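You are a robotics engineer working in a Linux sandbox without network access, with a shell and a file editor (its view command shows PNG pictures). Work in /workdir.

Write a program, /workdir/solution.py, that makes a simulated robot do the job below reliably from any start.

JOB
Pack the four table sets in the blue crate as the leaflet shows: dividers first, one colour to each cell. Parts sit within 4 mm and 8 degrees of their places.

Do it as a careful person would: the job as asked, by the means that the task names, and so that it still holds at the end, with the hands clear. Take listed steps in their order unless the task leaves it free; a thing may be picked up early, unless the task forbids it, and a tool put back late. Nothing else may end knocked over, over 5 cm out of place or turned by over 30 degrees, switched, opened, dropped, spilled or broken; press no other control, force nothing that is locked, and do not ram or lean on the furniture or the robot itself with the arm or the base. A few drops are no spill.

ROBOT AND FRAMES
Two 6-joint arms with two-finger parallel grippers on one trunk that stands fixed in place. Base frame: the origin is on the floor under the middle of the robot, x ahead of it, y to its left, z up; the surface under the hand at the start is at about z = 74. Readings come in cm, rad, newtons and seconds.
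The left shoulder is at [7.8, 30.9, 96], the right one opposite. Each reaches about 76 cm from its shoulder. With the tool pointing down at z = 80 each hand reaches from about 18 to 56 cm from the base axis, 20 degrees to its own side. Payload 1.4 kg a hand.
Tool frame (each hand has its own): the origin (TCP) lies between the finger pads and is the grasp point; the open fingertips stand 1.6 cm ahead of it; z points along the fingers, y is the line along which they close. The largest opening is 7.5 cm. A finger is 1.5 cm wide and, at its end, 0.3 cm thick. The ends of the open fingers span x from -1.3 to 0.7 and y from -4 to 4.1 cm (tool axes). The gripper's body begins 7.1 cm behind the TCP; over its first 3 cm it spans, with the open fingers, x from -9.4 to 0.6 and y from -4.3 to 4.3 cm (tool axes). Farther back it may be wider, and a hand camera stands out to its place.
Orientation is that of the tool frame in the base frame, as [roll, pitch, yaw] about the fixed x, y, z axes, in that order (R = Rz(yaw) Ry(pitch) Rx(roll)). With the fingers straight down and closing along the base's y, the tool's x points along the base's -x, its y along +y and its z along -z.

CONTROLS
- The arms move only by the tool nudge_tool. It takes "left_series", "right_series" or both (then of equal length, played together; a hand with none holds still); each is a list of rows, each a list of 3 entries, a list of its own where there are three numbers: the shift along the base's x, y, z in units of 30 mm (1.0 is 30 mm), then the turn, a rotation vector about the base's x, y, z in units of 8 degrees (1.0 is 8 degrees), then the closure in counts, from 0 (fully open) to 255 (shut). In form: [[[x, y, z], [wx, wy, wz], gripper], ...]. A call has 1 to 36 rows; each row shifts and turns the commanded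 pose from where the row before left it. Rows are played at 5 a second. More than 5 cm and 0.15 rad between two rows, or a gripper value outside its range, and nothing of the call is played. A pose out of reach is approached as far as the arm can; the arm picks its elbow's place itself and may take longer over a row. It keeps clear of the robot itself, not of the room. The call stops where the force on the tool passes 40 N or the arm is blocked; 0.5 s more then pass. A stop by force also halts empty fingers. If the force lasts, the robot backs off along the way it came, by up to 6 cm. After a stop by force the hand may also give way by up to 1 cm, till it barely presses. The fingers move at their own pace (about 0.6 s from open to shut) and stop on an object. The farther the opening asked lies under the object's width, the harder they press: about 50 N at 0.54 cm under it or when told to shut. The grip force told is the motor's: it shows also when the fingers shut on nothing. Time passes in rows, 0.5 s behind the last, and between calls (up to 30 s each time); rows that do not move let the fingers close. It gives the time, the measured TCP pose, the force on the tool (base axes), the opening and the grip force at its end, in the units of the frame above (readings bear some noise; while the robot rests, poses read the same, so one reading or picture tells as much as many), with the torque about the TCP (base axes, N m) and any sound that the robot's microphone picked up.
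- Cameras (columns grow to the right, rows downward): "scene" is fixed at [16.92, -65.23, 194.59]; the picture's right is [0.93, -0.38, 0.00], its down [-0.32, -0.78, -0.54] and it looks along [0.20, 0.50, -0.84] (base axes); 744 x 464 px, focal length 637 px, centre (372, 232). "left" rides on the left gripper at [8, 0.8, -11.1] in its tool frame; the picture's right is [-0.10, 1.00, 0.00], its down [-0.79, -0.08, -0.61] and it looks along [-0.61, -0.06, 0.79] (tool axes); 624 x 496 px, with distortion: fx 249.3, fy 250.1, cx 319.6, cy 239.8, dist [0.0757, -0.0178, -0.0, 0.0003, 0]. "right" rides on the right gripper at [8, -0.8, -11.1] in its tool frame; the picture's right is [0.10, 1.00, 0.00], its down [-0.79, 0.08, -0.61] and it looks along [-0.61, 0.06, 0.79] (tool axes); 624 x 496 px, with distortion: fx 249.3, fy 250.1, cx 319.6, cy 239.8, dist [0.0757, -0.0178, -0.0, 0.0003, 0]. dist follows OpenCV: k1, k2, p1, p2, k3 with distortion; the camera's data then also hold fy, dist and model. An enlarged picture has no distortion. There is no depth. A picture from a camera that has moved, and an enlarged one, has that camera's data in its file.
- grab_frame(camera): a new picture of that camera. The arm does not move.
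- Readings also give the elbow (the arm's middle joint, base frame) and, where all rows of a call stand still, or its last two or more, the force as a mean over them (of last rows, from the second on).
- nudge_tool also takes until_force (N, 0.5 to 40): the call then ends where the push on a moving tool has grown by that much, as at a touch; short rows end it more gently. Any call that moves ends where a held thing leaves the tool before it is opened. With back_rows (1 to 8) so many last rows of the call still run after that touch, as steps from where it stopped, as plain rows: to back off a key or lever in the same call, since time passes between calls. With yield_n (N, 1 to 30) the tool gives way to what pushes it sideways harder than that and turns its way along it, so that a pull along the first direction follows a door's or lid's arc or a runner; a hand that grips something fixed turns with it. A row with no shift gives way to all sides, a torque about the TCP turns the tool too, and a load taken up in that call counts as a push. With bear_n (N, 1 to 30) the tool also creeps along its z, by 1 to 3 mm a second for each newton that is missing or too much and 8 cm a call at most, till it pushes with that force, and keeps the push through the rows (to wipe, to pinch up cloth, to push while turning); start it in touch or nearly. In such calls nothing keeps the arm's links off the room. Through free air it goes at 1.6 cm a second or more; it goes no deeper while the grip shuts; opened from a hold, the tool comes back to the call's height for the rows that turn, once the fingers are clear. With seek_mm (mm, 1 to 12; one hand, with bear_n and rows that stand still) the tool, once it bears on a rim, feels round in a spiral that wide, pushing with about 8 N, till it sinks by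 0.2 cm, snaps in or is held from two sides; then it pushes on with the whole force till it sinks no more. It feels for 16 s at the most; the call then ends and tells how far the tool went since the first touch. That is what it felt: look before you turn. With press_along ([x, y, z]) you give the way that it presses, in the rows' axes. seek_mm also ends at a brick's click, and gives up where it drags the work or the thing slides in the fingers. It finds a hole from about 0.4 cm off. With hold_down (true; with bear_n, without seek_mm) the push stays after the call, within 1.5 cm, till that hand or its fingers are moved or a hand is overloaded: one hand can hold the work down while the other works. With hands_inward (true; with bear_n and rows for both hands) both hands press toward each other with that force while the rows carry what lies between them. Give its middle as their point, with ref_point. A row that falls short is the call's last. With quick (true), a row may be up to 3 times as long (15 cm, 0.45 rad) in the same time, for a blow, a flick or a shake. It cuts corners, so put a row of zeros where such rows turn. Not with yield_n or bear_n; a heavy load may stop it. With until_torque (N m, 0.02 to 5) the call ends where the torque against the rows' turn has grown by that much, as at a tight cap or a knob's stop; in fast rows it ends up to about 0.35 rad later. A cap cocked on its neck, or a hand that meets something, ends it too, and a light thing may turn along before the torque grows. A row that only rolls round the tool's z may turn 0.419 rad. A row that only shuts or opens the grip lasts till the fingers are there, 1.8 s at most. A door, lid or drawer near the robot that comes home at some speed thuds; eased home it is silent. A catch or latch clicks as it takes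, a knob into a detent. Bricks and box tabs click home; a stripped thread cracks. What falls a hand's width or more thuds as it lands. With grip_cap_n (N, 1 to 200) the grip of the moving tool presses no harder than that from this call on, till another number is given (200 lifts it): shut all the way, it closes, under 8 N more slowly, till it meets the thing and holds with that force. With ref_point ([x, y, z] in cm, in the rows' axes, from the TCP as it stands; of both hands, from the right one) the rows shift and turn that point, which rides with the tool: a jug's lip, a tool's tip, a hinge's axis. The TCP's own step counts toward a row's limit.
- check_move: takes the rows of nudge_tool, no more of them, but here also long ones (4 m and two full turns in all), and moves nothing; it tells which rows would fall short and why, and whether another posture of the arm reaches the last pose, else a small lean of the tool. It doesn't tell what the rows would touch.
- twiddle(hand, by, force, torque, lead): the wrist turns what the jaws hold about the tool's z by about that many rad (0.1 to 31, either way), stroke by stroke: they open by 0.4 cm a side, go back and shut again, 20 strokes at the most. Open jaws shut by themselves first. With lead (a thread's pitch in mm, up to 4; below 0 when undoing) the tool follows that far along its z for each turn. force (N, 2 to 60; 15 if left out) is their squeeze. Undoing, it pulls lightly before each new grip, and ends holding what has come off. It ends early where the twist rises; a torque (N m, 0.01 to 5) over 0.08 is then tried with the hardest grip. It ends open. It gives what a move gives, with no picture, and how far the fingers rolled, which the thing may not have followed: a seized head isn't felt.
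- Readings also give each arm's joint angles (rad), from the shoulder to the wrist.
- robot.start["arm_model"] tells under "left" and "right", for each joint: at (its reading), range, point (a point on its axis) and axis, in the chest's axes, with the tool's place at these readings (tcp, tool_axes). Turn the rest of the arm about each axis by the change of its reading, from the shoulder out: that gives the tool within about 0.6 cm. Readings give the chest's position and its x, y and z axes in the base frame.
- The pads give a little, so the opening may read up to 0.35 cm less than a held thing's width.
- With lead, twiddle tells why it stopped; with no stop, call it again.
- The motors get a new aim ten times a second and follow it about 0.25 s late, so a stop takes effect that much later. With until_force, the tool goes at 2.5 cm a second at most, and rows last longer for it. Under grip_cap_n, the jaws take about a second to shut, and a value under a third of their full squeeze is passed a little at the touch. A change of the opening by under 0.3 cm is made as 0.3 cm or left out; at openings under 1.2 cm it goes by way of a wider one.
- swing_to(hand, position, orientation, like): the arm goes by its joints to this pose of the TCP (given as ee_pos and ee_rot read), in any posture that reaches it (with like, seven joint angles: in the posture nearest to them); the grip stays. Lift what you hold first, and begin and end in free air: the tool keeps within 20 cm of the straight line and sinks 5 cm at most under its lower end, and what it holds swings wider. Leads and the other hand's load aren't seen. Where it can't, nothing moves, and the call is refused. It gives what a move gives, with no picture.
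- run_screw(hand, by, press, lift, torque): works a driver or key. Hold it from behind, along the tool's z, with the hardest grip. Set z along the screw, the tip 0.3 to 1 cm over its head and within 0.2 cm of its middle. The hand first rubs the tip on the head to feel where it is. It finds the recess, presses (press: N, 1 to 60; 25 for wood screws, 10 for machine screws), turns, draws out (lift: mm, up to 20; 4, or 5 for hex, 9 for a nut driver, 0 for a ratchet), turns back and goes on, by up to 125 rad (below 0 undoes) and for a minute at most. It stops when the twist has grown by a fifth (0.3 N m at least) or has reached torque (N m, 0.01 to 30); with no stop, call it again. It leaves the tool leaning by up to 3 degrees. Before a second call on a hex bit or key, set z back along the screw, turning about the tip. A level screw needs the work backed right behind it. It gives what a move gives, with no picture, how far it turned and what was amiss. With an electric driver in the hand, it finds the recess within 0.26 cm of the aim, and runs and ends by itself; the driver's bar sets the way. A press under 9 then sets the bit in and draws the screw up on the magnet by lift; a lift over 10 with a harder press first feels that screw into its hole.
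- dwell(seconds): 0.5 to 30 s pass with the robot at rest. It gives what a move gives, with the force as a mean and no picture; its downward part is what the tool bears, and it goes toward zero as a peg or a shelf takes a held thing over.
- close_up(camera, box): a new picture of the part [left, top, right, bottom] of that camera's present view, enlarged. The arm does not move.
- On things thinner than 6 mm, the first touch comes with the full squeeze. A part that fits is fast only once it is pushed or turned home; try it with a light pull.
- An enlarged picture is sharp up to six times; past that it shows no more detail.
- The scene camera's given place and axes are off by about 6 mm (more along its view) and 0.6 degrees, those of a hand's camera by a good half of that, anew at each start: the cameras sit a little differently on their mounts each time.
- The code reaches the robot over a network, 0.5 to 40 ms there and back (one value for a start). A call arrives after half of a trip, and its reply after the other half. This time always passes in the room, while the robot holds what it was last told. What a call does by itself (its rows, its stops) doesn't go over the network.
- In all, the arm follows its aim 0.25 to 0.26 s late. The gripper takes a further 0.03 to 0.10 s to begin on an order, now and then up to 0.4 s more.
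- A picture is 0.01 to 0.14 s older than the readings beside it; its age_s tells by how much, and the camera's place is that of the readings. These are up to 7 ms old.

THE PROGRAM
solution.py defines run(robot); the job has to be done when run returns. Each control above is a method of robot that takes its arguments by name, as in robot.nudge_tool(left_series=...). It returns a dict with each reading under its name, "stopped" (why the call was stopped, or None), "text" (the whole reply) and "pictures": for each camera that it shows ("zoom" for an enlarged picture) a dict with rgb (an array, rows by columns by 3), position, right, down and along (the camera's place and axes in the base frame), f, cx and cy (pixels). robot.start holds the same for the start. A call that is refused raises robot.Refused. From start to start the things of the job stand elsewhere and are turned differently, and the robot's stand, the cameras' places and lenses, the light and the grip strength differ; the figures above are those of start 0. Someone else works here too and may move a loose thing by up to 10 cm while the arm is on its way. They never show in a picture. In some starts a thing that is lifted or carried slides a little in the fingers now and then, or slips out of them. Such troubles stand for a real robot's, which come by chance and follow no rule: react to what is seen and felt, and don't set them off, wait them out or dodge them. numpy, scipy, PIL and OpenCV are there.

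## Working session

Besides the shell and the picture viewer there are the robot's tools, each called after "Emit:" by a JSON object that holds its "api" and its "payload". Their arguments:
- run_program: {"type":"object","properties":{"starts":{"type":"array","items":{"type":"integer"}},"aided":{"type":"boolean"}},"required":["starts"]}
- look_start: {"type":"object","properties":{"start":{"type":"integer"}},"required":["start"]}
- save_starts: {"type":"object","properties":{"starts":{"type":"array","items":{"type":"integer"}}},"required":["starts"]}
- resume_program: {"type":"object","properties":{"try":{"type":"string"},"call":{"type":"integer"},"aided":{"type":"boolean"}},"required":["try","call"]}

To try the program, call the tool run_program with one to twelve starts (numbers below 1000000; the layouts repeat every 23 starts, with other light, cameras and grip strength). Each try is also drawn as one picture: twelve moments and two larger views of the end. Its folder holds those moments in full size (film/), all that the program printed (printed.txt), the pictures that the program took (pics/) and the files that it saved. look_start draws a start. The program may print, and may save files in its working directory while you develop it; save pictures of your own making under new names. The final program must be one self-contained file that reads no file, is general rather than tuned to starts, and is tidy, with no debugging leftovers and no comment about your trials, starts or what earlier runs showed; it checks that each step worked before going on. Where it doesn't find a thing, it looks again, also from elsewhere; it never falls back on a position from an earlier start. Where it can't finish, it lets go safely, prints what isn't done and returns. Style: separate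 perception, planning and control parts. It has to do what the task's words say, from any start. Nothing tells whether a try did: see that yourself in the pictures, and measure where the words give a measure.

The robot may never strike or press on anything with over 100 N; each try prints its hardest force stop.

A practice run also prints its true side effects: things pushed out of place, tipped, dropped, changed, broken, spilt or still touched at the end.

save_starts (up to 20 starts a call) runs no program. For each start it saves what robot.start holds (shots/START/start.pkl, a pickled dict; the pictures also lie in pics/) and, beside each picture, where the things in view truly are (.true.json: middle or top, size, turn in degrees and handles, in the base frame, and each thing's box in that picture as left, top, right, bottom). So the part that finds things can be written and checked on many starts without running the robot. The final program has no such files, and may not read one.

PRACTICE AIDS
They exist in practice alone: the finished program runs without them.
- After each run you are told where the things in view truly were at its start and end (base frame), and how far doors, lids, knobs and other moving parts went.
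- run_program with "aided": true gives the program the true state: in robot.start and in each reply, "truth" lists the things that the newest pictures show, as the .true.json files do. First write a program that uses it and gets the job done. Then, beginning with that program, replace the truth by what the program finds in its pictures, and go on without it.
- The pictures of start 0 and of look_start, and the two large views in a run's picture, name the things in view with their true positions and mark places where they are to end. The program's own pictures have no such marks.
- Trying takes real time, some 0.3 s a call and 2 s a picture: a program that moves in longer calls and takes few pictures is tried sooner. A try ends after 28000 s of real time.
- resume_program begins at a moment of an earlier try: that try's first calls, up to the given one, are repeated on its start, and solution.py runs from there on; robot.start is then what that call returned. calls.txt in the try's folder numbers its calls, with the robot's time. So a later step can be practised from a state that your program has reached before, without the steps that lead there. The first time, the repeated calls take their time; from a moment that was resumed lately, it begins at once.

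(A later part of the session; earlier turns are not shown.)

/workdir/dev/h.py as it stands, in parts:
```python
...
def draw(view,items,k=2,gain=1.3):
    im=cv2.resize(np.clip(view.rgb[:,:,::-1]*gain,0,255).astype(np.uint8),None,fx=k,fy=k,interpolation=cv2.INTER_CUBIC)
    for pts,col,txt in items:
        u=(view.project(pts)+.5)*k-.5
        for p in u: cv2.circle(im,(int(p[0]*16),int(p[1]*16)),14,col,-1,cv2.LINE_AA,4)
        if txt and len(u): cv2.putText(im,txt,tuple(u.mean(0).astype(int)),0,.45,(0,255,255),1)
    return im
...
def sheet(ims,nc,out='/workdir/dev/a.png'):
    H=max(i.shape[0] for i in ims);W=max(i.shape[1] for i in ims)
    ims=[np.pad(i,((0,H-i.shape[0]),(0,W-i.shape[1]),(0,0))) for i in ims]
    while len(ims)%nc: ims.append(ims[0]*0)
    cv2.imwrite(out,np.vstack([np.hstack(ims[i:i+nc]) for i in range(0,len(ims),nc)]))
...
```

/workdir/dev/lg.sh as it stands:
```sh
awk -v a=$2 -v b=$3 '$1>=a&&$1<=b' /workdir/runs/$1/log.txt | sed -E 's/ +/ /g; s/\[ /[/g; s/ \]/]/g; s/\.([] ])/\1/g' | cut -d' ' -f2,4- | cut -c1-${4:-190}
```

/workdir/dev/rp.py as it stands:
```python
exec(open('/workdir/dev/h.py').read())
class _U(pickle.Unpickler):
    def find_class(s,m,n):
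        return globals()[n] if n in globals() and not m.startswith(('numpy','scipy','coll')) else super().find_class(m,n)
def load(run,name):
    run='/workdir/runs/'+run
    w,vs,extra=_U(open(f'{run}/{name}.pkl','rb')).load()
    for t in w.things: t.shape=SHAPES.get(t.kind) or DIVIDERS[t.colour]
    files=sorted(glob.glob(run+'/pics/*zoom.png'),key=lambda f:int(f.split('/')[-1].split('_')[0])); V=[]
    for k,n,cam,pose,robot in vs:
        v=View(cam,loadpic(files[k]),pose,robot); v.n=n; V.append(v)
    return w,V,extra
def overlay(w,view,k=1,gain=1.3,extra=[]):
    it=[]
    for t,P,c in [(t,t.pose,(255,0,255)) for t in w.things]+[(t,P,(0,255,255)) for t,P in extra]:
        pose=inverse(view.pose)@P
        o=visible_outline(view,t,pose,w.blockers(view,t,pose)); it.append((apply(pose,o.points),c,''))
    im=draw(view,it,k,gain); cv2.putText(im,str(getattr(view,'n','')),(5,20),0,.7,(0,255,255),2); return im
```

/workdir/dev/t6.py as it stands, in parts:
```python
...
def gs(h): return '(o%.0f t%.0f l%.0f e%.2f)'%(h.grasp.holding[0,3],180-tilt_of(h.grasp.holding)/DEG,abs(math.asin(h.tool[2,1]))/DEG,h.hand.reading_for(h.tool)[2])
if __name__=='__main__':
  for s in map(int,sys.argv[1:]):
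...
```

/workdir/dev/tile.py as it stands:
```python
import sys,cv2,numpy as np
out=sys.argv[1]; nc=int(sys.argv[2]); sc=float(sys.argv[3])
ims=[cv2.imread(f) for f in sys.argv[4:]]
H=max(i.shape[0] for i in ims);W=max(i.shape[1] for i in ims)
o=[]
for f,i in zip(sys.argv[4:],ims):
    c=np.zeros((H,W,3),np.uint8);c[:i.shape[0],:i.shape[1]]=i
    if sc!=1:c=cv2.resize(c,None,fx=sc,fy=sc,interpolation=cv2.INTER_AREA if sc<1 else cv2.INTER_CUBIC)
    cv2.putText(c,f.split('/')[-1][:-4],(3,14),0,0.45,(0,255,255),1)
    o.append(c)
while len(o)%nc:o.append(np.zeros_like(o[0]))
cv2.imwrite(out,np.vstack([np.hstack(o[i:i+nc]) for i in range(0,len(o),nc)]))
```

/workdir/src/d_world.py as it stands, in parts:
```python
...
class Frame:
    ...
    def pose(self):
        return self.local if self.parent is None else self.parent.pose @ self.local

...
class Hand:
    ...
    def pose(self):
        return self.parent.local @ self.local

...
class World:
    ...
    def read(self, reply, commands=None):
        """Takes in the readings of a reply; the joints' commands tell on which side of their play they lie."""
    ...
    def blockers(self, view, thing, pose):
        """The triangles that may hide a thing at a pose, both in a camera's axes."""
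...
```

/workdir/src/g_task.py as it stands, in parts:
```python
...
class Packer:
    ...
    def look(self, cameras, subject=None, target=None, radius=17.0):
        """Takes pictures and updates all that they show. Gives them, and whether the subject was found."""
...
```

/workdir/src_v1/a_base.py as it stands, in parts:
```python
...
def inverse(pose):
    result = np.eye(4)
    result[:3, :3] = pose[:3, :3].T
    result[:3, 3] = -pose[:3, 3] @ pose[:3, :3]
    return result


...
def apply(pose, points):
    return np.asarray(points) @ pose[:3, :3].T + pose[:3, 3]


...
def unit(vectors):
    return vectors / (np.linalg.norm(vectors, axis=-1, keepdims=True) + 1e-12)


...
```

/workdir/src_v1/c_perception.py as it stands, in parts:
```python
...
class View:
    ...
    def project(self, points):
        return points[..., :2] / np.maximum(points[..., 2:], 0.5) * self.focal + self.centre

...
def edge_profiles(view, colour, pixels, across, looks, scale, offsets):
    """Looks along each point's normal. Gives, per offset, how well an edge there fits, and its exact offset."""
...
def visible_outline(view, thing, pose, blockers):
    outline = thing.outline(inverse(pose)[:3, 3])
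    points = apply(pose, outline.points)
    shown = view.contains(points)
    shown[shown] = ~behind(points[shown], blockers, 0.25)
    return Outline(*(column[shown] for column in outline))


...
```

```bash
cd /workdir && sh dev/lg.sh 015_start1 42 152 170
```

```text
42 move l [0.35 0.15 0.14] miss [1.8 -1 1.1] dq [0 0 -1 -8 1 1] F [1 -1 0] 2.6
43 move l [-0.13 0.13 -0.09] miss [0.7 -0.7 0.5] dq [0 0 0 -4 -2 0] F [-3 2 1] 2.6
44 move l [-0.04 0.03 -0.19] miss [-0.8 -0.1 -2.2] dq [1 4 0 0 0 0] F [-6 4 2] 2.6
45 grip 0 {'force': 10} -> 0.55 14.3
46 move l [0 0.02 2] miss [-3.5 3.2 -15.4] dq [-1 22 11 -9 0 1] F [1 -1 -8] 0.53
47 grip 0 {} -> 0.3 52.8
48 move l [0.87 -0.48 6.58] miss [2.3 -1.4 18.9] dq [-4 -27 -14 14 -11 4] F [0 -1 -3] 0.21
48 PUT ydiv15 [0 0 0.4] cost 0.5 elbow 1.83
49 move l [-11.92 32.52 -3.28] miss [-2.2 0.3 -1] dq [3 -2 8 -1 8 1] F [6 -1 -2] 0.21
51 look True l:94/99,40/41 r:132/137,66/105 | d [4.1 -5.7 2 -4 -1.5 1.1] true-est [2.4 4.1 -4.4] tilt 1/4 [-0.77 -12.74 2.44 -1.04 12.65 2.05]
52 move l [0.65 0.14 -0.72] miss [-1.5 0.3 0.2] dq [1 -4 5 1 5 -2] F [7 -1 -1] 0.21
55 look True s:94/96,86/120 l:93/98,19/42 r:137/142,67/110 | d [-4.2 3.1 -2.9 2.6 0.7 -0.2] true-est [0 0 -1.4] tilt 5/4 [0.12 -12.41 2.13 0.25 12.94 0.56]
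56 move l [-0 -0.36 0.05] miss [-0.8 0.3 -0.7] dq [2 0 3 -2 6 6] F [5 1 0] 0.21
57 move l [0.05 -0.05 0.01] miss [-0.3 -0.6 -0.1] dq [1 0 0 2 0 0] F [3 1 0] 0.21
58 move l [0.04 0.05 -0] miss [-0.3 1.3 -0.2] dq [0 0 0 0 8 2] F [4 1 -1] 0.21
59 move l [0.03 -0.07 0.01] miss [-0.4 0.3 -0.1] dq [0 0 0 1 2 -1] F [2 0 0] 0.21
60 move l [0.04 -0.09 0.02] miss [-0.4 0.5 -0.1] dq [-1 0 1 1 2 0] F [4 1 0] 0.21
61 move l [0.03 -0.06 0.01] miss [0.3 0.1 -0.7] dq [1 1 2 -5 3 2] F [4 1 -1] 0.21
62 move l [-0.47 -0.03 -1.34] miss [3.1 0.2 7.7] dq [0 -22 1 -3 0 0] F [-3 -1 5] 0.21
63 move l [-0.37 -0.03 -1.03] miss [1.9 0.5 -5] dq [-1 14 1 -16 0 -5] F [-2 -2 1] 0.21
66 look True s:84/85,79/110 l:86/90,19/42 r:128/132,58/106 | d [-0.8 0.4 -0.1 0.4 0.6 -0.1] true-est [0.4 0.6 -0.7] tilt 4/4 [-0.1 -12.67 0.24 -0.09 12.67 -1.48]
67 move l [0.09 0.2 -0.02] miss [-0.4 -1.1 0.3] dq [0 -1 0 2 -8 0] F [-4 -1 0] 0.21
68 move l [0.09 0.17 -0.02] miss [-0.8 -1.4 0.2] dq [0 0 0 4 -8 0] F [-3 -1 1] 0.21
69 move l [0.1 0.13 -0.01] miss [-0.5 -0.7 0.1] dq [-1 0 -1 3 -5 1] F [-1 -2 1] 0.21
70 move l [0.08 0.05 -0] miss [-0.3 -0.8 -0.1] dq [1 -1 1 -1 -2 1] F [2 0 2] 0.21
71 move l [-0.01 0.11 -0.02] miss [-0 -0.9 0] dq [0 0 1 -1 -6 1] F [1 -1 2] 0.21
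72 move l [-0.01 0.08 -0.01] miss [0 -0.7 0] dq [0 0 0 0 -5 1] F [1 -1 1] 0.21
73 move l [-0 0.07 -0.01] miss [-0.1 -0.9 -0] dq [1 0 0 0 -3 1] F [0 -1 1] 0.21
74 move l [-0.03 0.12 -0.02] miss [0.2 -1.7 0.1] dq [2 0 0 -1 -6 0] F [-1 0 0] 0.21
75 move l [-0.45 -0.03 -1.11] miss [4.2 -0.3 1] dq [-1 -3 1 -17 -6 2] F [-2 0 2] 0.21
78 look True s:83/83,77/105 l:83/85,18/42 r:126/130,48/97 | d [0.1 -0.3 -0 0.1 0.4 0] true-est [-0.3 -0 -0.6] tilt 4/3 [-0.08 -12.71 -0.92 -0 12.64 -2.54]
79 move l [0.07 -0.25 -2.46] miss [0.4 -1.3 2] dq [3 -2 -6 11 -2 -2] F [0 1 6] 0.21
80 grip 1.8 {} -> 1.79 0.1
81 move l [0.06 0.02 5.04] miss [-0.2 -0.1 -0.9] dq [-1 0 5 -5 -2 -1] F [0 0 -4] 1.79
83 look True l:84/85,112/114 r:125/129,58/110 | d [0.8 -1.4 1.3 -1.8 -0.4 -0.2] true-est [0.8 0.6 -1.2] tilt 0/2 [-0.19 -12.78 -3.98 -0.1 12.62 -4.17]
83 PLACED ydiv15 [-1.4 -0.8 1.3] tilt 1.9 true-est [0.8 0.6 -1.2] tilt 0/2
83 PICK rdiv18 left cost 1.5 [59.12 -3.32 74.4] off -3.0 tilt 22 lean 26 elbow 1.05
84 move l [12.76 -31.56 0.24] miss [-1.7 1.1 -6.3] dq [0 10 0 4 1 -3] F [-11 8 1] 2.6
85 look True l:0/0,105/111 | d [5.5 2.4 -0 0 0.1 1.6] true-est [1.7 3.5 -3.3] tilt 0/1 
86 move l [1.07 0.57 -3.22] miss [-2.4 -0.8 -5.2] dq [4 10 -3 5 1 -6] F [-11 6 2] 2.6
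88 look True l:0/0,104/115 s:61/62,60/70 | d [2.9 2.2 -0.4 0 -0 0.1] true-est [2 0 -2.8] tilt 0/1 
89 move l [0.41 0.71 0.15] miss [0.8 -1.4 1.1] dq [2 1 -3 -4 2 0] F [-2 2 2] 2.6
90 move l [-0.02 0.15 -0.03] miss [0.1 -0.8 0.2] dq [0 0 0 -3 -5 0] F [-2 0 1] 2.6
91 grip 0 {'force': 10} -> 0.81 10.1
92 move l [0.01 0.01 2] miss [-3.6 2.4 -12.7] dq [-1 18 7 -3 -3 11] F [6 -5 -8] 0.55
93 grip 0 {} -> 0.39 53.0
94 move l [1.04 -0.3 6.2] miss [-16.7 8.7 -26.9] dq [-2 22 23 45 -12 31] F [2 -2 -8] 0.23
94 PUT rdiv18 [0 0 0.4] cost 0.5 elbow 2.22
95 move l [-15.47 26.63 1.64] miss [1.6 -1.3 0.7] dq [4 4 -7 2 1 -1] F [-6 1 0] 0.18
97 look True l:94/99,41/43 r:124/130,104/140 | d [-0.4 -3.7 -3.8 -1.9 1.4 0.9] true-est [0.2 1.6 -2.5] tilt 2/2 [12.72 -0.65 1.5 -12.67 -0.62 2.21]
98 move l [-0.35 0.51 -0.34] miss [-0.9 -0.3 1.1] dq [-1 -3 -3 9 -4 4] F [6 1 0] 0.18
101 look True s:108/110,109/128 l:98/99,42/43 r:125/131,92/139 | d [0.7 1 -1.5 1.1 0.1 0.1] true-est [-0.6 0.4 -0.4] tilt 5/4 [12.88 0.54 2.45 -12.46 0.23 0.63]
102 move l [0.35 -0.31 0.1] miss [-0.3 0.1 -0.9] dq [0 1 4 -5 2 3] F [3 0 1] 0.18
103 move l [-0.03 -0.08 -0.01] miss [0.2 0.5 -0] dq [0 0 0 -1 4 2] F [2 1 0] 0.18
104 move l [-0.03 -0.04 -0.01] miss [0.4 0.1 -0] dq [0 1 -1 0 -1 -6] F [2 0 -1] 0.18
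105 move l [-0.03 -0.02 -0.01] miss [0.1 0.1 0.1] dq [0 -1 1 -2 2 3] F [5 2 0] 0.18
106 move l [-0.73 0.09 -2.06] miss [2.9 -0.8 0.9] dq [0 -2 2 -16 -3 0] F [-2 0 2] 0.18
109 look True s:111/112,92/117 l:88/91,42/43 r:116/122,83/132 | d [-0.2 0.1 -0 0.1 -0 0] true-est [-1 0.6 0.1] tilt 3/2 [12.67 -0.06 0.13 -12.7 -0.05 -0.95]
110 move l [-0.22 0.04 -0.06] miss [2.2 -0.1 0.7] dq [-1 0 0 -9 -1 -1] F [-4 0 0] 0.18
111 move l [-0.21 0.01 -0.06] miss [2.1 -0.5 0.7] dq [1 0 0 -9 0 0] F [0 1 0] 0.18
112 move l [-0.2 0.07 -0.05] miss [1.9 -0.2 0.4] dq [0 0 0 -9 0 -1] F [-2 0 0] 0.18
113 move l [-0.19 0.05 -0.05] miss [1.9 -0.5 0.5] dq [0 0 -1 -7 -1 0] F [-1 2 -1] 0.18
114 move l [-0.19 0.06 -0.05] miss [2 -0.6 0.5] dq [0 0 0 -8 -2 -1] F [-1 1 -1] 0.18
115 move l [-0.2 0.06 -0.05] miss [2 -0.4 0.5] dq [0 0 0 -9 -2 0] F [0 0 0] 0.18
116 move l [-0.2 0.02 -0.05] miss [1.9 -0.8 0.6] dq [2 0 0 -8 0 0] F [1 1 0] 0.18
117 move l [-0.18 0.12 -0.04] miss [1.8 -0.7 0.3] dq [0 1 0 -8 -2 3] F [-2 1 0] 0.18
118 move l [-0.3 0.04 -0.76] miss [5.3 -0 4.9] dq [-2 -13 1 -17 0 0] F [-4 0 5] 0.18
119 move l [-0.26 0.03 -0.65] miss [2.5 -0.6 1.3] dq [1 -2 -1 -9 0 0] F [-5 1 4] 0.18
122 look True s:111/112,88/111 l:78/87,41/41 r:115/117,74/126 | d [1.9 0.1 1.5 0 -2.6 0] true-est [-0.7 0.3 -0.5] tilt 5/5 [13 0.06 0.03 -12.31 -0.09 -2.13]
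123 move l [-0.08 0.1 2.77] miss [2.5 -0.8 2.3] dq [0 -2 -6 -1 -2 -1] F [0 -2 -4] 0.18
126 look True s:105/107,99/122 l:96/100,41/42 r:122/130,105/140 | d [-0 0.1 -0.1 0.2 -0.1 -0] true-est [-0.4 -0.1 -0.2] tilt 5/5 [13.07 -0.26 2.92 -12.23 -0.11 0.73]
127 move l [0.2 0.1 0.06] miss [-0.9 -0.4 -0.6] dq [2 1 0 3 0 -3] F [-1 1 -1] 0.18
128 move l [0.1 0.09 0.03] miss [0.3 -0.2 0.1] dq [0 0 0 -1 -2 -4] F [0 0 -2] 0.18
129 move l [-0.03 0.01 -0.01] miss [-0.1 0.1 0.1] dq [1 0 -1 2 4 4] F [-1 0 -3] 0.18
130 move l [0.01 -0.02 0] miss [-0 0.1 0.1] dq [-1 0 0 1 0 3] F [2 -1 -1] 0.18
131 move l [0 -0.08 -0] miss [-0.2 0.1 0] dq [1 0 0 1 3 3] F [1 0 -1] 0.18
132 move l [-0.82 0.1 -2.37] miss [3.2 -0.9 -0.8] dq [-2 3 3 -21 -8 -2] F [-4 0 2] 0.18
135 look True s:105/109,91/117 l:82/91,40/41 r:118/121,85/132 | d [0.1 -0 -0 0 -0 -0.1] true-est [-1 0.7 -0.3] tilt 3/2 [12.68 -0.05 -0.03 -12.7 -0.05 -1.09]
136 move l [-0.29 0.04 -0.06] miss [2.9 -0.7 0.8] dq [1 0 0 -12 0 0] F [-3 0 0] 0.18
137 move l [-0.28 0.1 -0.06] miss [2.7 -1.1 0.8] dq [1 0 -1 -10 -4 -2] F [0 1 0] 0.18
138 move l [-0.25 0.16 -0.05] miss [2.5 -1.6 0.3] dq [0 1 0 -11 -8 -1] F [-2 1 0] 0.18
139 move l [-0.26 0.16 -0.05] miss [2.6 -1.4 0.7] dq [0 -1 0 -11 -7 -2] F [0 0 0] 0.18
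140 move l [-0.25 0.13 -0.05] miss [2.6 -0.8 0.4] dq [-2 0 0 -11 -7 -3] F [-1 0 1] 0.18
141 move l [-0.27 0.02 -0.06] miss [2.7 -0.4 0.6] dq [0 0 0 -11 -1 -1] F [-1 -2 -1] 0.18
142 move l [-0.27 0.04 -0.06] miss [2.6 -0.6 0.6] dq [1 0 0 -11 0 -1] F [0 1 -1] 0.18
143 move l [-0.26 0.09 -0.05] miss [2.6 -1.7 0.4] dq [3 1 -1 -10 -3 0] F [-2 0 -2] 0.18
144 move l [-0.26 0.03 -0.66] miss [3.2 -0.9 -0.2] dq [1 3 0 -15 0 0] F [-4 1 1] 0.21
147 look True s:109/110,81/113 l:75/86,41/41 r:116/118,75/125 | d [0.3 0.1 -0.2 0 -0.1 0] true-est [-1.2 0.3 -0.6] tilt 3/2 [12.69 -0.12 -0.81 -12.7 -0.09 -1.66]
148 move l [0.11 0.19 -3.1] miss [0 0.1 1.5] dq [0 -7 4 -2 1 1] F [-3 -1 7] 0.21
149 grip 1.8 {} -> 1.79 0.0
150 move l [0.08 -0.15 5] miss [2.9 -0.4 2.5] dq [1 -4 -3 -6 2 -1] F [0 1 -4] 1.79
152 look True l:77/87,120/120 r:120/126,62/109 | d [0.1 -0.2 -0.2 -1.6 -0.1 -0.2] true-est [-1.1 -0.3 0.2] tilt 0/1 [12.71 -0.06 -4.19 -12.69 0.01 -4.24]
152 PLACED rdiv18 [0.1 -0.2 -0.2] tilt 1.6 true-est [-1.1 -0.3 0.2] tilt 0/1
```

```bash
cd /workdir && sh dev/lg.sh 015_start3 37 159 170 | grep -v -E "move . \[-?0(\.[0-2][0-9]?)? -?0(\.[0-2][0-9]?)? -?0(\.[01][0-9]?)?\]"
```

```text
37 look None r:27/27
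38 move r [-9.11 -4.21 3.33] miss [1 -0.7 -0.4] dq [0 6 -2 -1 -2 2] F [0 3 -4] 7.5
39 look None r:0/0
40 move r [15.7 1.56 -7.33] miss [0.5 0.6 -1.2] dq [1 4 -1 -2 -2 1] F [-10 -1 -1] 7.5
41 look None r:65/66
42 look None s:90/90
43 look None s:74/74
43 SURVEY 17 bcra0 [38.9 7.8] gdis1 [28.1 31] gdis2 [40.6 31.3] wdis3 [27.6 44.4] wdis4 [40.3 44.8] gcup5 [51 41.8] wcup6 [51.3 26.1] gcup7 [51 33.9] wcup8 [51 49.9] gbow
44 move l [10.81 -25.57 -0.06] miss [-0.4 2 -0.9] dq [-8 8 -3 5 2 -14] F [1 1 2] 7.5
44 PICK ydiv15 right cost 0.0 [51.5 -22.74 74.4] off -3.2 tilt 8 lean 0 elbow 1.28
45 move r [9.93 11.1 -10.7] miss [-2.3 0.5 -1.6] dq [2 -1 8 -2 1 7] F [-9 -2 0] 2.17
46 look True r:23/23,131/131 | d [-1.3 -1.2 -0 -0.2 -0.3 0.2] true-est [-1.6 0.2 -1.5] tilt 0/0 
47 move r [0.52 -0.37 -3.26] miss [-2.3 -0.7 -2.7] dq [0 0 12 -7 1 1] F [0 1 3] 2.17
49 look True r:21/21,79/110 s:0/0,85/89 | d [0.8 -0 0.5 -0.1 0.7 -0.4] true-est [-0.5 -2.8 -1.4] tilt 0/1 
51 grip 0 {} -> 0.21 59.7
52 move r [0.02 -0.14 6.44] miss [1.8 0.7 4.6] dq [0 -10 -1 -2 -2 -3] F [2 1 -4] 0.21
52 PUT ydiv15 [0 0 0.4] cost 0.1 elbow 1.09
53 move r [-12.32 30.43 -0.28] miss [-0.6 -1.2 -3.9] dq [-1 9 -1 2 0 -2] F [-8 -10 -2] 0.21
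55 look False l:135/135,30/104 r:92/98,49/49 | d [0.9 2.1 0.8 2.1 -1.6 0] true-est [1.3 -3.5 -2.6] tilt 0/3 [-0.62 12.39 2.33 -0.65 -13 1.79]
56 move r [0.5 0.36 -0.59] miss [0.9 -0.3 1.3] dq [-3 2 -10 8 -3 4] F [7 9 0] 0.21
59 look True s:91/91,21/34 l:136/136,36/76 r:88/95,50/50 | d [-3.2 0 -1.2 -0.2 1.9 0] true-est [2.3 0.2 -1.1] tilt 4/3 [0 12.66 2.17 -0.04 -12.71 1.05]
60 move r [0.24 0.4 0.01] miss [-1.2 -0.8 -0.2] dq [1 1 -1 6 0 0] F [1 3 0] 0.21
68 move r [-0.41 -0.43 -2.09] miss [2.6 0.2 10.8] dq [0 -22 -2 7 9 -1] F [-4 -4 5] 0.21
69 move r [-0.28 -0.29 -1.33] miss [2.5 4.1 9] dq [2 -18 -3 -5 0 0] F [-6 -5 7] 0.21
72 look True s:90/90,26/37 l:133/133,32/73 r:89/93,50/50 | d [-1.9 -0.1 -0.1 -0.3 1.6 0] true-est [2.1 0.4 -1.9] tilt 2/1 [0.11 12.57 0.25 0.11 -12.83 0.12]
73 move r [-0.06 0.07 1.23] miss [-0.4 0.3 2.6] dq [3 -5 -2 5 4 -2] F [7 9 0] 0.21
76 look True s:90/90,22/32 l:139/139,37/83 r:89/96,51/51 | d [-0.4 0 -0.1 0 0.6 -0] true-est [2.1 0.7 -1.3] tilt 4/3 [-0.15 12.74 2.5 -0.07 -12.61 0.96]
77 move r [0.3 0.32 0.03] miss [-0.6 -0.8 -0.5] dq [0 1 0 4 1 -2] F [4 3 0] 0.21
85 move r [-0.38 -0.38 -1.87] miss [2.9 1.4 9.3] dq [0 -19 -2 1 6 -1] F [-6 -6 6] 0.21
86 move r [-0.24 -0.24 -1.14] miss [2.5 2.7 7.2] dq [1 -15 -1 -5 3 1] F [-4 -4 8] 0.21
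89 look True s:90/90,22/35 l:135/135,34/77 r:82/93,53/53 | d [-1.3 0 -0.3 0 1.9 -0.1] true-est [2.3 0.4 -2.2] tilt 2/1 [0.1 12.58 0.4 0.06 -12.81 0.04]
90 move r [-0.05 0.09 1.23] miss [0.1 0.1 2.3] dq [0 0 -9 11 0 -4] F [8 8 0] 0.2
93 look True s:88/88,21/32 l:142/142,38/87 r:89/97,50/51 | d [-0.4 0.1 -0.3 0.1 0.7 -0.1] true-est [2.7 1.5 -2] tilt 4/3 [-0.12 12.76 2.46 -0.05 -12.6 0.94]
96 move r [-0.37 -0.37 -1.81] miss [1.1 1.3 -10.7] dq [1 26 -3 -18 3 0] F [-6 -5 0] 0.2
99 look True s:102/102,16/24 l:137/137,34/74 r:79/86,52/53 | d [-0.3 0.1 0.2 0.2 -0.1 -0] true-est [2.6 0.7 -2.7] tilt 2/3 [-0.34 12.61 -0.93 -0.3 -12.77 -1.94]
100 move r [-0.15 -0.37 -0.02] miss [1.9 3.3 0.2] dq [0 0 1 -16 -7 -2] F [-2 -3 0] 0.2
101 move r [-0.14 -0.37 -0.02] miss [1.3 3.6 0.2] dq [0 1 -2 -12 -8 0] F [-6 -5 0] 0.2
102 move r [-0.14 -0.37 -0.02] miss [1.2 3.8 0.2] dq [1 0 0 -14 -7 -3] F [-3 -3 0] 0.2
103 move r [-0.13 -0.38 -0.02] miss [1.7 3.5 0.1] dq [-1 0 0 -15 -10 -2] F [-3 -3 0] 0.2
104 move r [-0.18 -0.33 -0.02] miss [1.5 3.6 0.1] dq [1 0 0 -14 -6 -1] F [-5 -4 0] 0.2
105 move r [-0.15 -0.38 -0.02] miss [1.9 3.4 0.2] dq [-1 0 0 -15 -9 -2] F [-2 -3 0] 0.2
106 move r [-0.2 -0.31 -0.02] miss [1.7 3.5 0.2] dq [1 0 0 -15 -5 -1] F [-2 -2 1] 0.2
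107 move r [-0.16 -0.38 -0.02] miss [1.8 3.5 0.2] dq [-1 0 0 -15 -9 -2] F [-1 0 1] 0.2
110 look True s:101/102,15/24 l:138/138,33/74 r:77/86,52/53 | d [-0.2 0 0 0.1 -0 -0.1] true-est [2.5 1.1 -2.2] tilt 2/3 [-0.34 12.56 -1.01 -0.29 -12.83 -1.93]
111 move r [0.2 0.27 -2.79] miss [-3.2 -0.2 3.4] dq [0 -12 8 9 -13 -4] F [-2 -5 8] 0.2
112 grip 1.8 {} -> 1.8 0.0
113 move r [-0.09 -0.05 5.01] miss [1.3 -0.1 2.1] dq [-2 -8 6 -7 -1 -3] F [0 0 -5] 1.8
115 look True l:136/136,38/93 r:79/83,124/125 | d [0.5 -0.4 0 -0.4 -0.2 0.3] true-est [-0.2 -1.5 -0] tilt 0/0 [-0.04 12.75 -4.16 0.11 -12.65 -4.24]
115 PLACED ydiv15 [0.3 0.5 0] tilt 0.4 true-est [-0.2 -1.5 -0] tilt 0/0
116 move l [-14.95 27.83 0.58] miss [-0.1 -1.5 -0.7] dq [4 -1 2 4 5 3] F [1 -1 -4] 7.5
116 PICK rdiv16 right cost 0.4 [54.82 -22.96 74.35] off -3.0 tilt 22 lean -6 elbow 1.25
117 move r [14.93 -30.78 -1.31] miss [-3.6 0.8 -10.6] dq [2 27 -8 8 1 4] F [-3 0 2] 2.29
118 look True r:67/67,110/118 | d [0.1 0.1 -0.1 0.3 0.1 -0.2] true-est [0.1 0.5 0.4] tilt 0/1 
119 move r [0.66 -0.21 -2.69] miss [-1.6 1.1 -5.7] dq [3 10 4 -7 1 1] F [0 1 4] 2.29
121 look True r:37/38,100/126 s:0/0,69/85 | d [1.1 -0 0.2 0.2 0.3 0] true-est [0.2 -0.7 0] tilt 0/1 
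122 grip 0 {'force': 10} -> 0.27 12.9
123 move r [-0.01 -0.01 2.01] miss [2.1 -0.1 2.4] dq [0 -7 5 -10 1 -1] F [2 0 -3] 0.27
124 grip 0 {} -> 0.2 60.0
125 move r [-0.03 -0.16 4.73] miss [-0.3 0.3 1.3] dq [0 -4 3 -1 0 1] F [0 0 -4] 0.2
125 PUT rdiv16 [0 0 0.4] cost 0.5 elbow 1.36
126 move r [-18.04 33.63 -0.38] miss [-1.1 -0.2 -6] dq [0 15 -4 0 -4 -3] F [0 -1 3] 0.2
128 look True l:0/0,0/0 r:91/99,45/59 | d [-0.6 4.2 -0.8 3.2 1.3 -0.1] true-est [1.3 -3.7 0.5] tilt 1/3 [12.6 0.22 1.25 -12.79 0.33 2.07]
129 move r [-0.04 -0.12 -0.28] miss [0.3 -0 -0.2] dq [-1 4 -8 7 -2 -3] F [7 8 -1] 0.2
132 look True s:91/91,53/60 l:0/0,0/0 r:90/98,45/57 | d [1.7 -0.1 -2.1 -0.6 -1.4 -0] true-est [-1.4 -2.8 3.5] tilt 6/6 [13.19 -0.14 2.52 -12.09 -0.15 0]
137 move r [-0.19 -0.27 -1.15] miss [1.4 2.2 5.5] dq [0 -12 -1 -3 -1 0] F [-4 -6 6] 0.2
138 move r [-0.12 -0.17 -0.71] miss [1.3 1.5 5.1] dq [0 -10 -1 0 0 0] F [-4 -6 8] 0.21
141 look True s:90/91,49/58 l:0/0,0/0 r:85/95,46/59 | d [-0.8 0 -0.3 -0 1 -0] true-est [-1.5 -2.4 3.1] tilt 5/4 [12.86 -0.12 1.22 -12.49 -0.07 -0.43]
150 move r [-0.29 -0.41 -1.57] miss [2.5 5.1 7.7] dq [2 -11 -10 -3 0 0] F [-1 -3 8] 0.21
151 move r [-0.16 -0.23 -0.85] miss [2.1 2.7 4.4] dq [0 -7 -5 -3 -1 0] F [-4 -8 8] 0.21
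154 look True s:94/95,37/50 l:0/0,0/0 r:78/89,42/47 | d [-2.8 0.7 -2 0 7.1 0.4] true-est [-3.2 -2.7 2.9] tilt 5/4 [12.42 0.41 -2.18 -12.91 0.3 -0.2]
155 move r [-0.02 -0.34 -3.52] miss [2.7 3.4 26] dq [5 -36 -42 69 16 -6] F [-1 0 18] 0.2
156 grip 1.8 {} -> 1.8 0.2
157 move r [0.01 0.21 5.02] miss [1.9 0.9 -0.1] dq [-2 5 -8 -1 -1 -2] F [0 -2 -4] 1.8
159 look True l:0/0,0/0 r:91/102,83/119 | d [1 -0.2 0.1 -0.2 -0 0.1] true-est [-2 0.2 20.9] tilt 9/0 [12.8 -0 -4.17 -12.6 -0.04 -4.2]
159 PLACED rdiv16 [1 -0.2 0.2] tilt 0.2 true-est [-2 0.2 20.9] tilt 9/0
```

```bash
cd /workdir && python3 dev/tile.py dev/a.png 2 0.7 runs/015_start1/ov{120,121,122}.jpg runs/015_start3/ov159.jpg
```

```text
(no output)
```

View /workdir/dev/a.png

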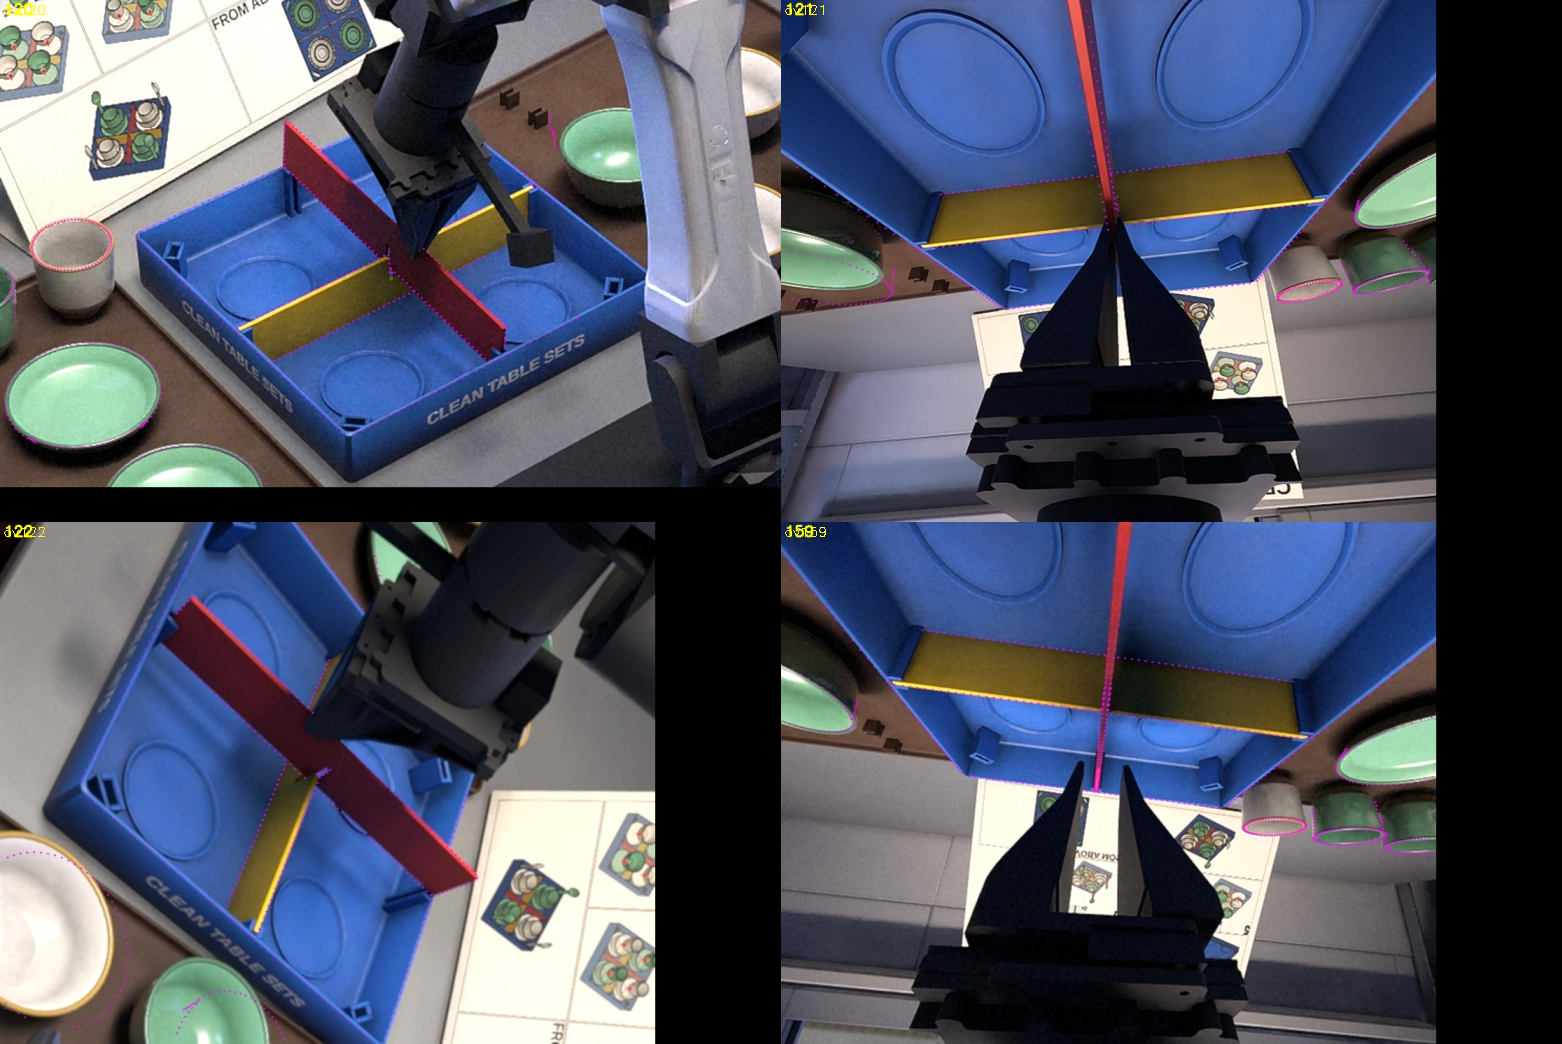

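```bash
cd /workdir && cat > dev/t12.py <<'E'
exec(open('/workdir/dev/rp.py').read())
def marks(w,v,t,k=2,pad=25):
    v.pose=w.cameras[v.camera].pose; pose=inverse(v.pose)@t.pose
    P,N,L=visible_outline(v,t,pose,w.blockers(v,t,pose)); seen,ac=apply(pose,P),N@pose[:2,:3].T
    if len(P)<3: return np.zeros((10,10,3),np.uint8)
    sc=v.focal/(seen[:,2]*np.linalg.norm(ac,axis=1)); off=np.arange(-12,12.1,.5)
    ev,ex=edge_profiles(v,t.colour,v.project(seen),unit(ac),L,sc,off)
    ok=(ev*(abs(off)<2.5*np.hypot(.5,.025*sc)[:,None]+.5)).max(1)>.23
    im=draw(v,[(seen[ok],(0,255,0),''),(seen[~ok],(255,0,255),'')],k)
    u=v.project(seen)*k; a=np.maximum(u.min(0)-pad,0).astype(int); b=(u.max(0)+pad).astype(int)
    return im[a[1]:b[1],a[0]:b[0]]
def redo(run,n):
    w,V,(f,T)=load(run,'w%03d'%n); p=Packer.__new__(Packer); p.world=w
    p.rig=type('R',(),{'picture':lambda s,c,*a:[v for v in V if v.camera==c][0]})()
    p.look([v.camera for v in V],f); return w,V,f,T
if __name__=='__main__':
    ims=[]
    for a in sys.argv[2:]:
        run,n,cams=a.split(':'); w,V,f,T=redo(run,int(n))
        ims+=[marks(w,v,f) for v in V if v.camera[0] in cams]
    sheet(ims,int(sys.argv[1]))
E
python3 dev/t12.py 2 015_start1:122:r 015_start3:76:l 015_start1:66:rs
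```

```text
(no output)
```

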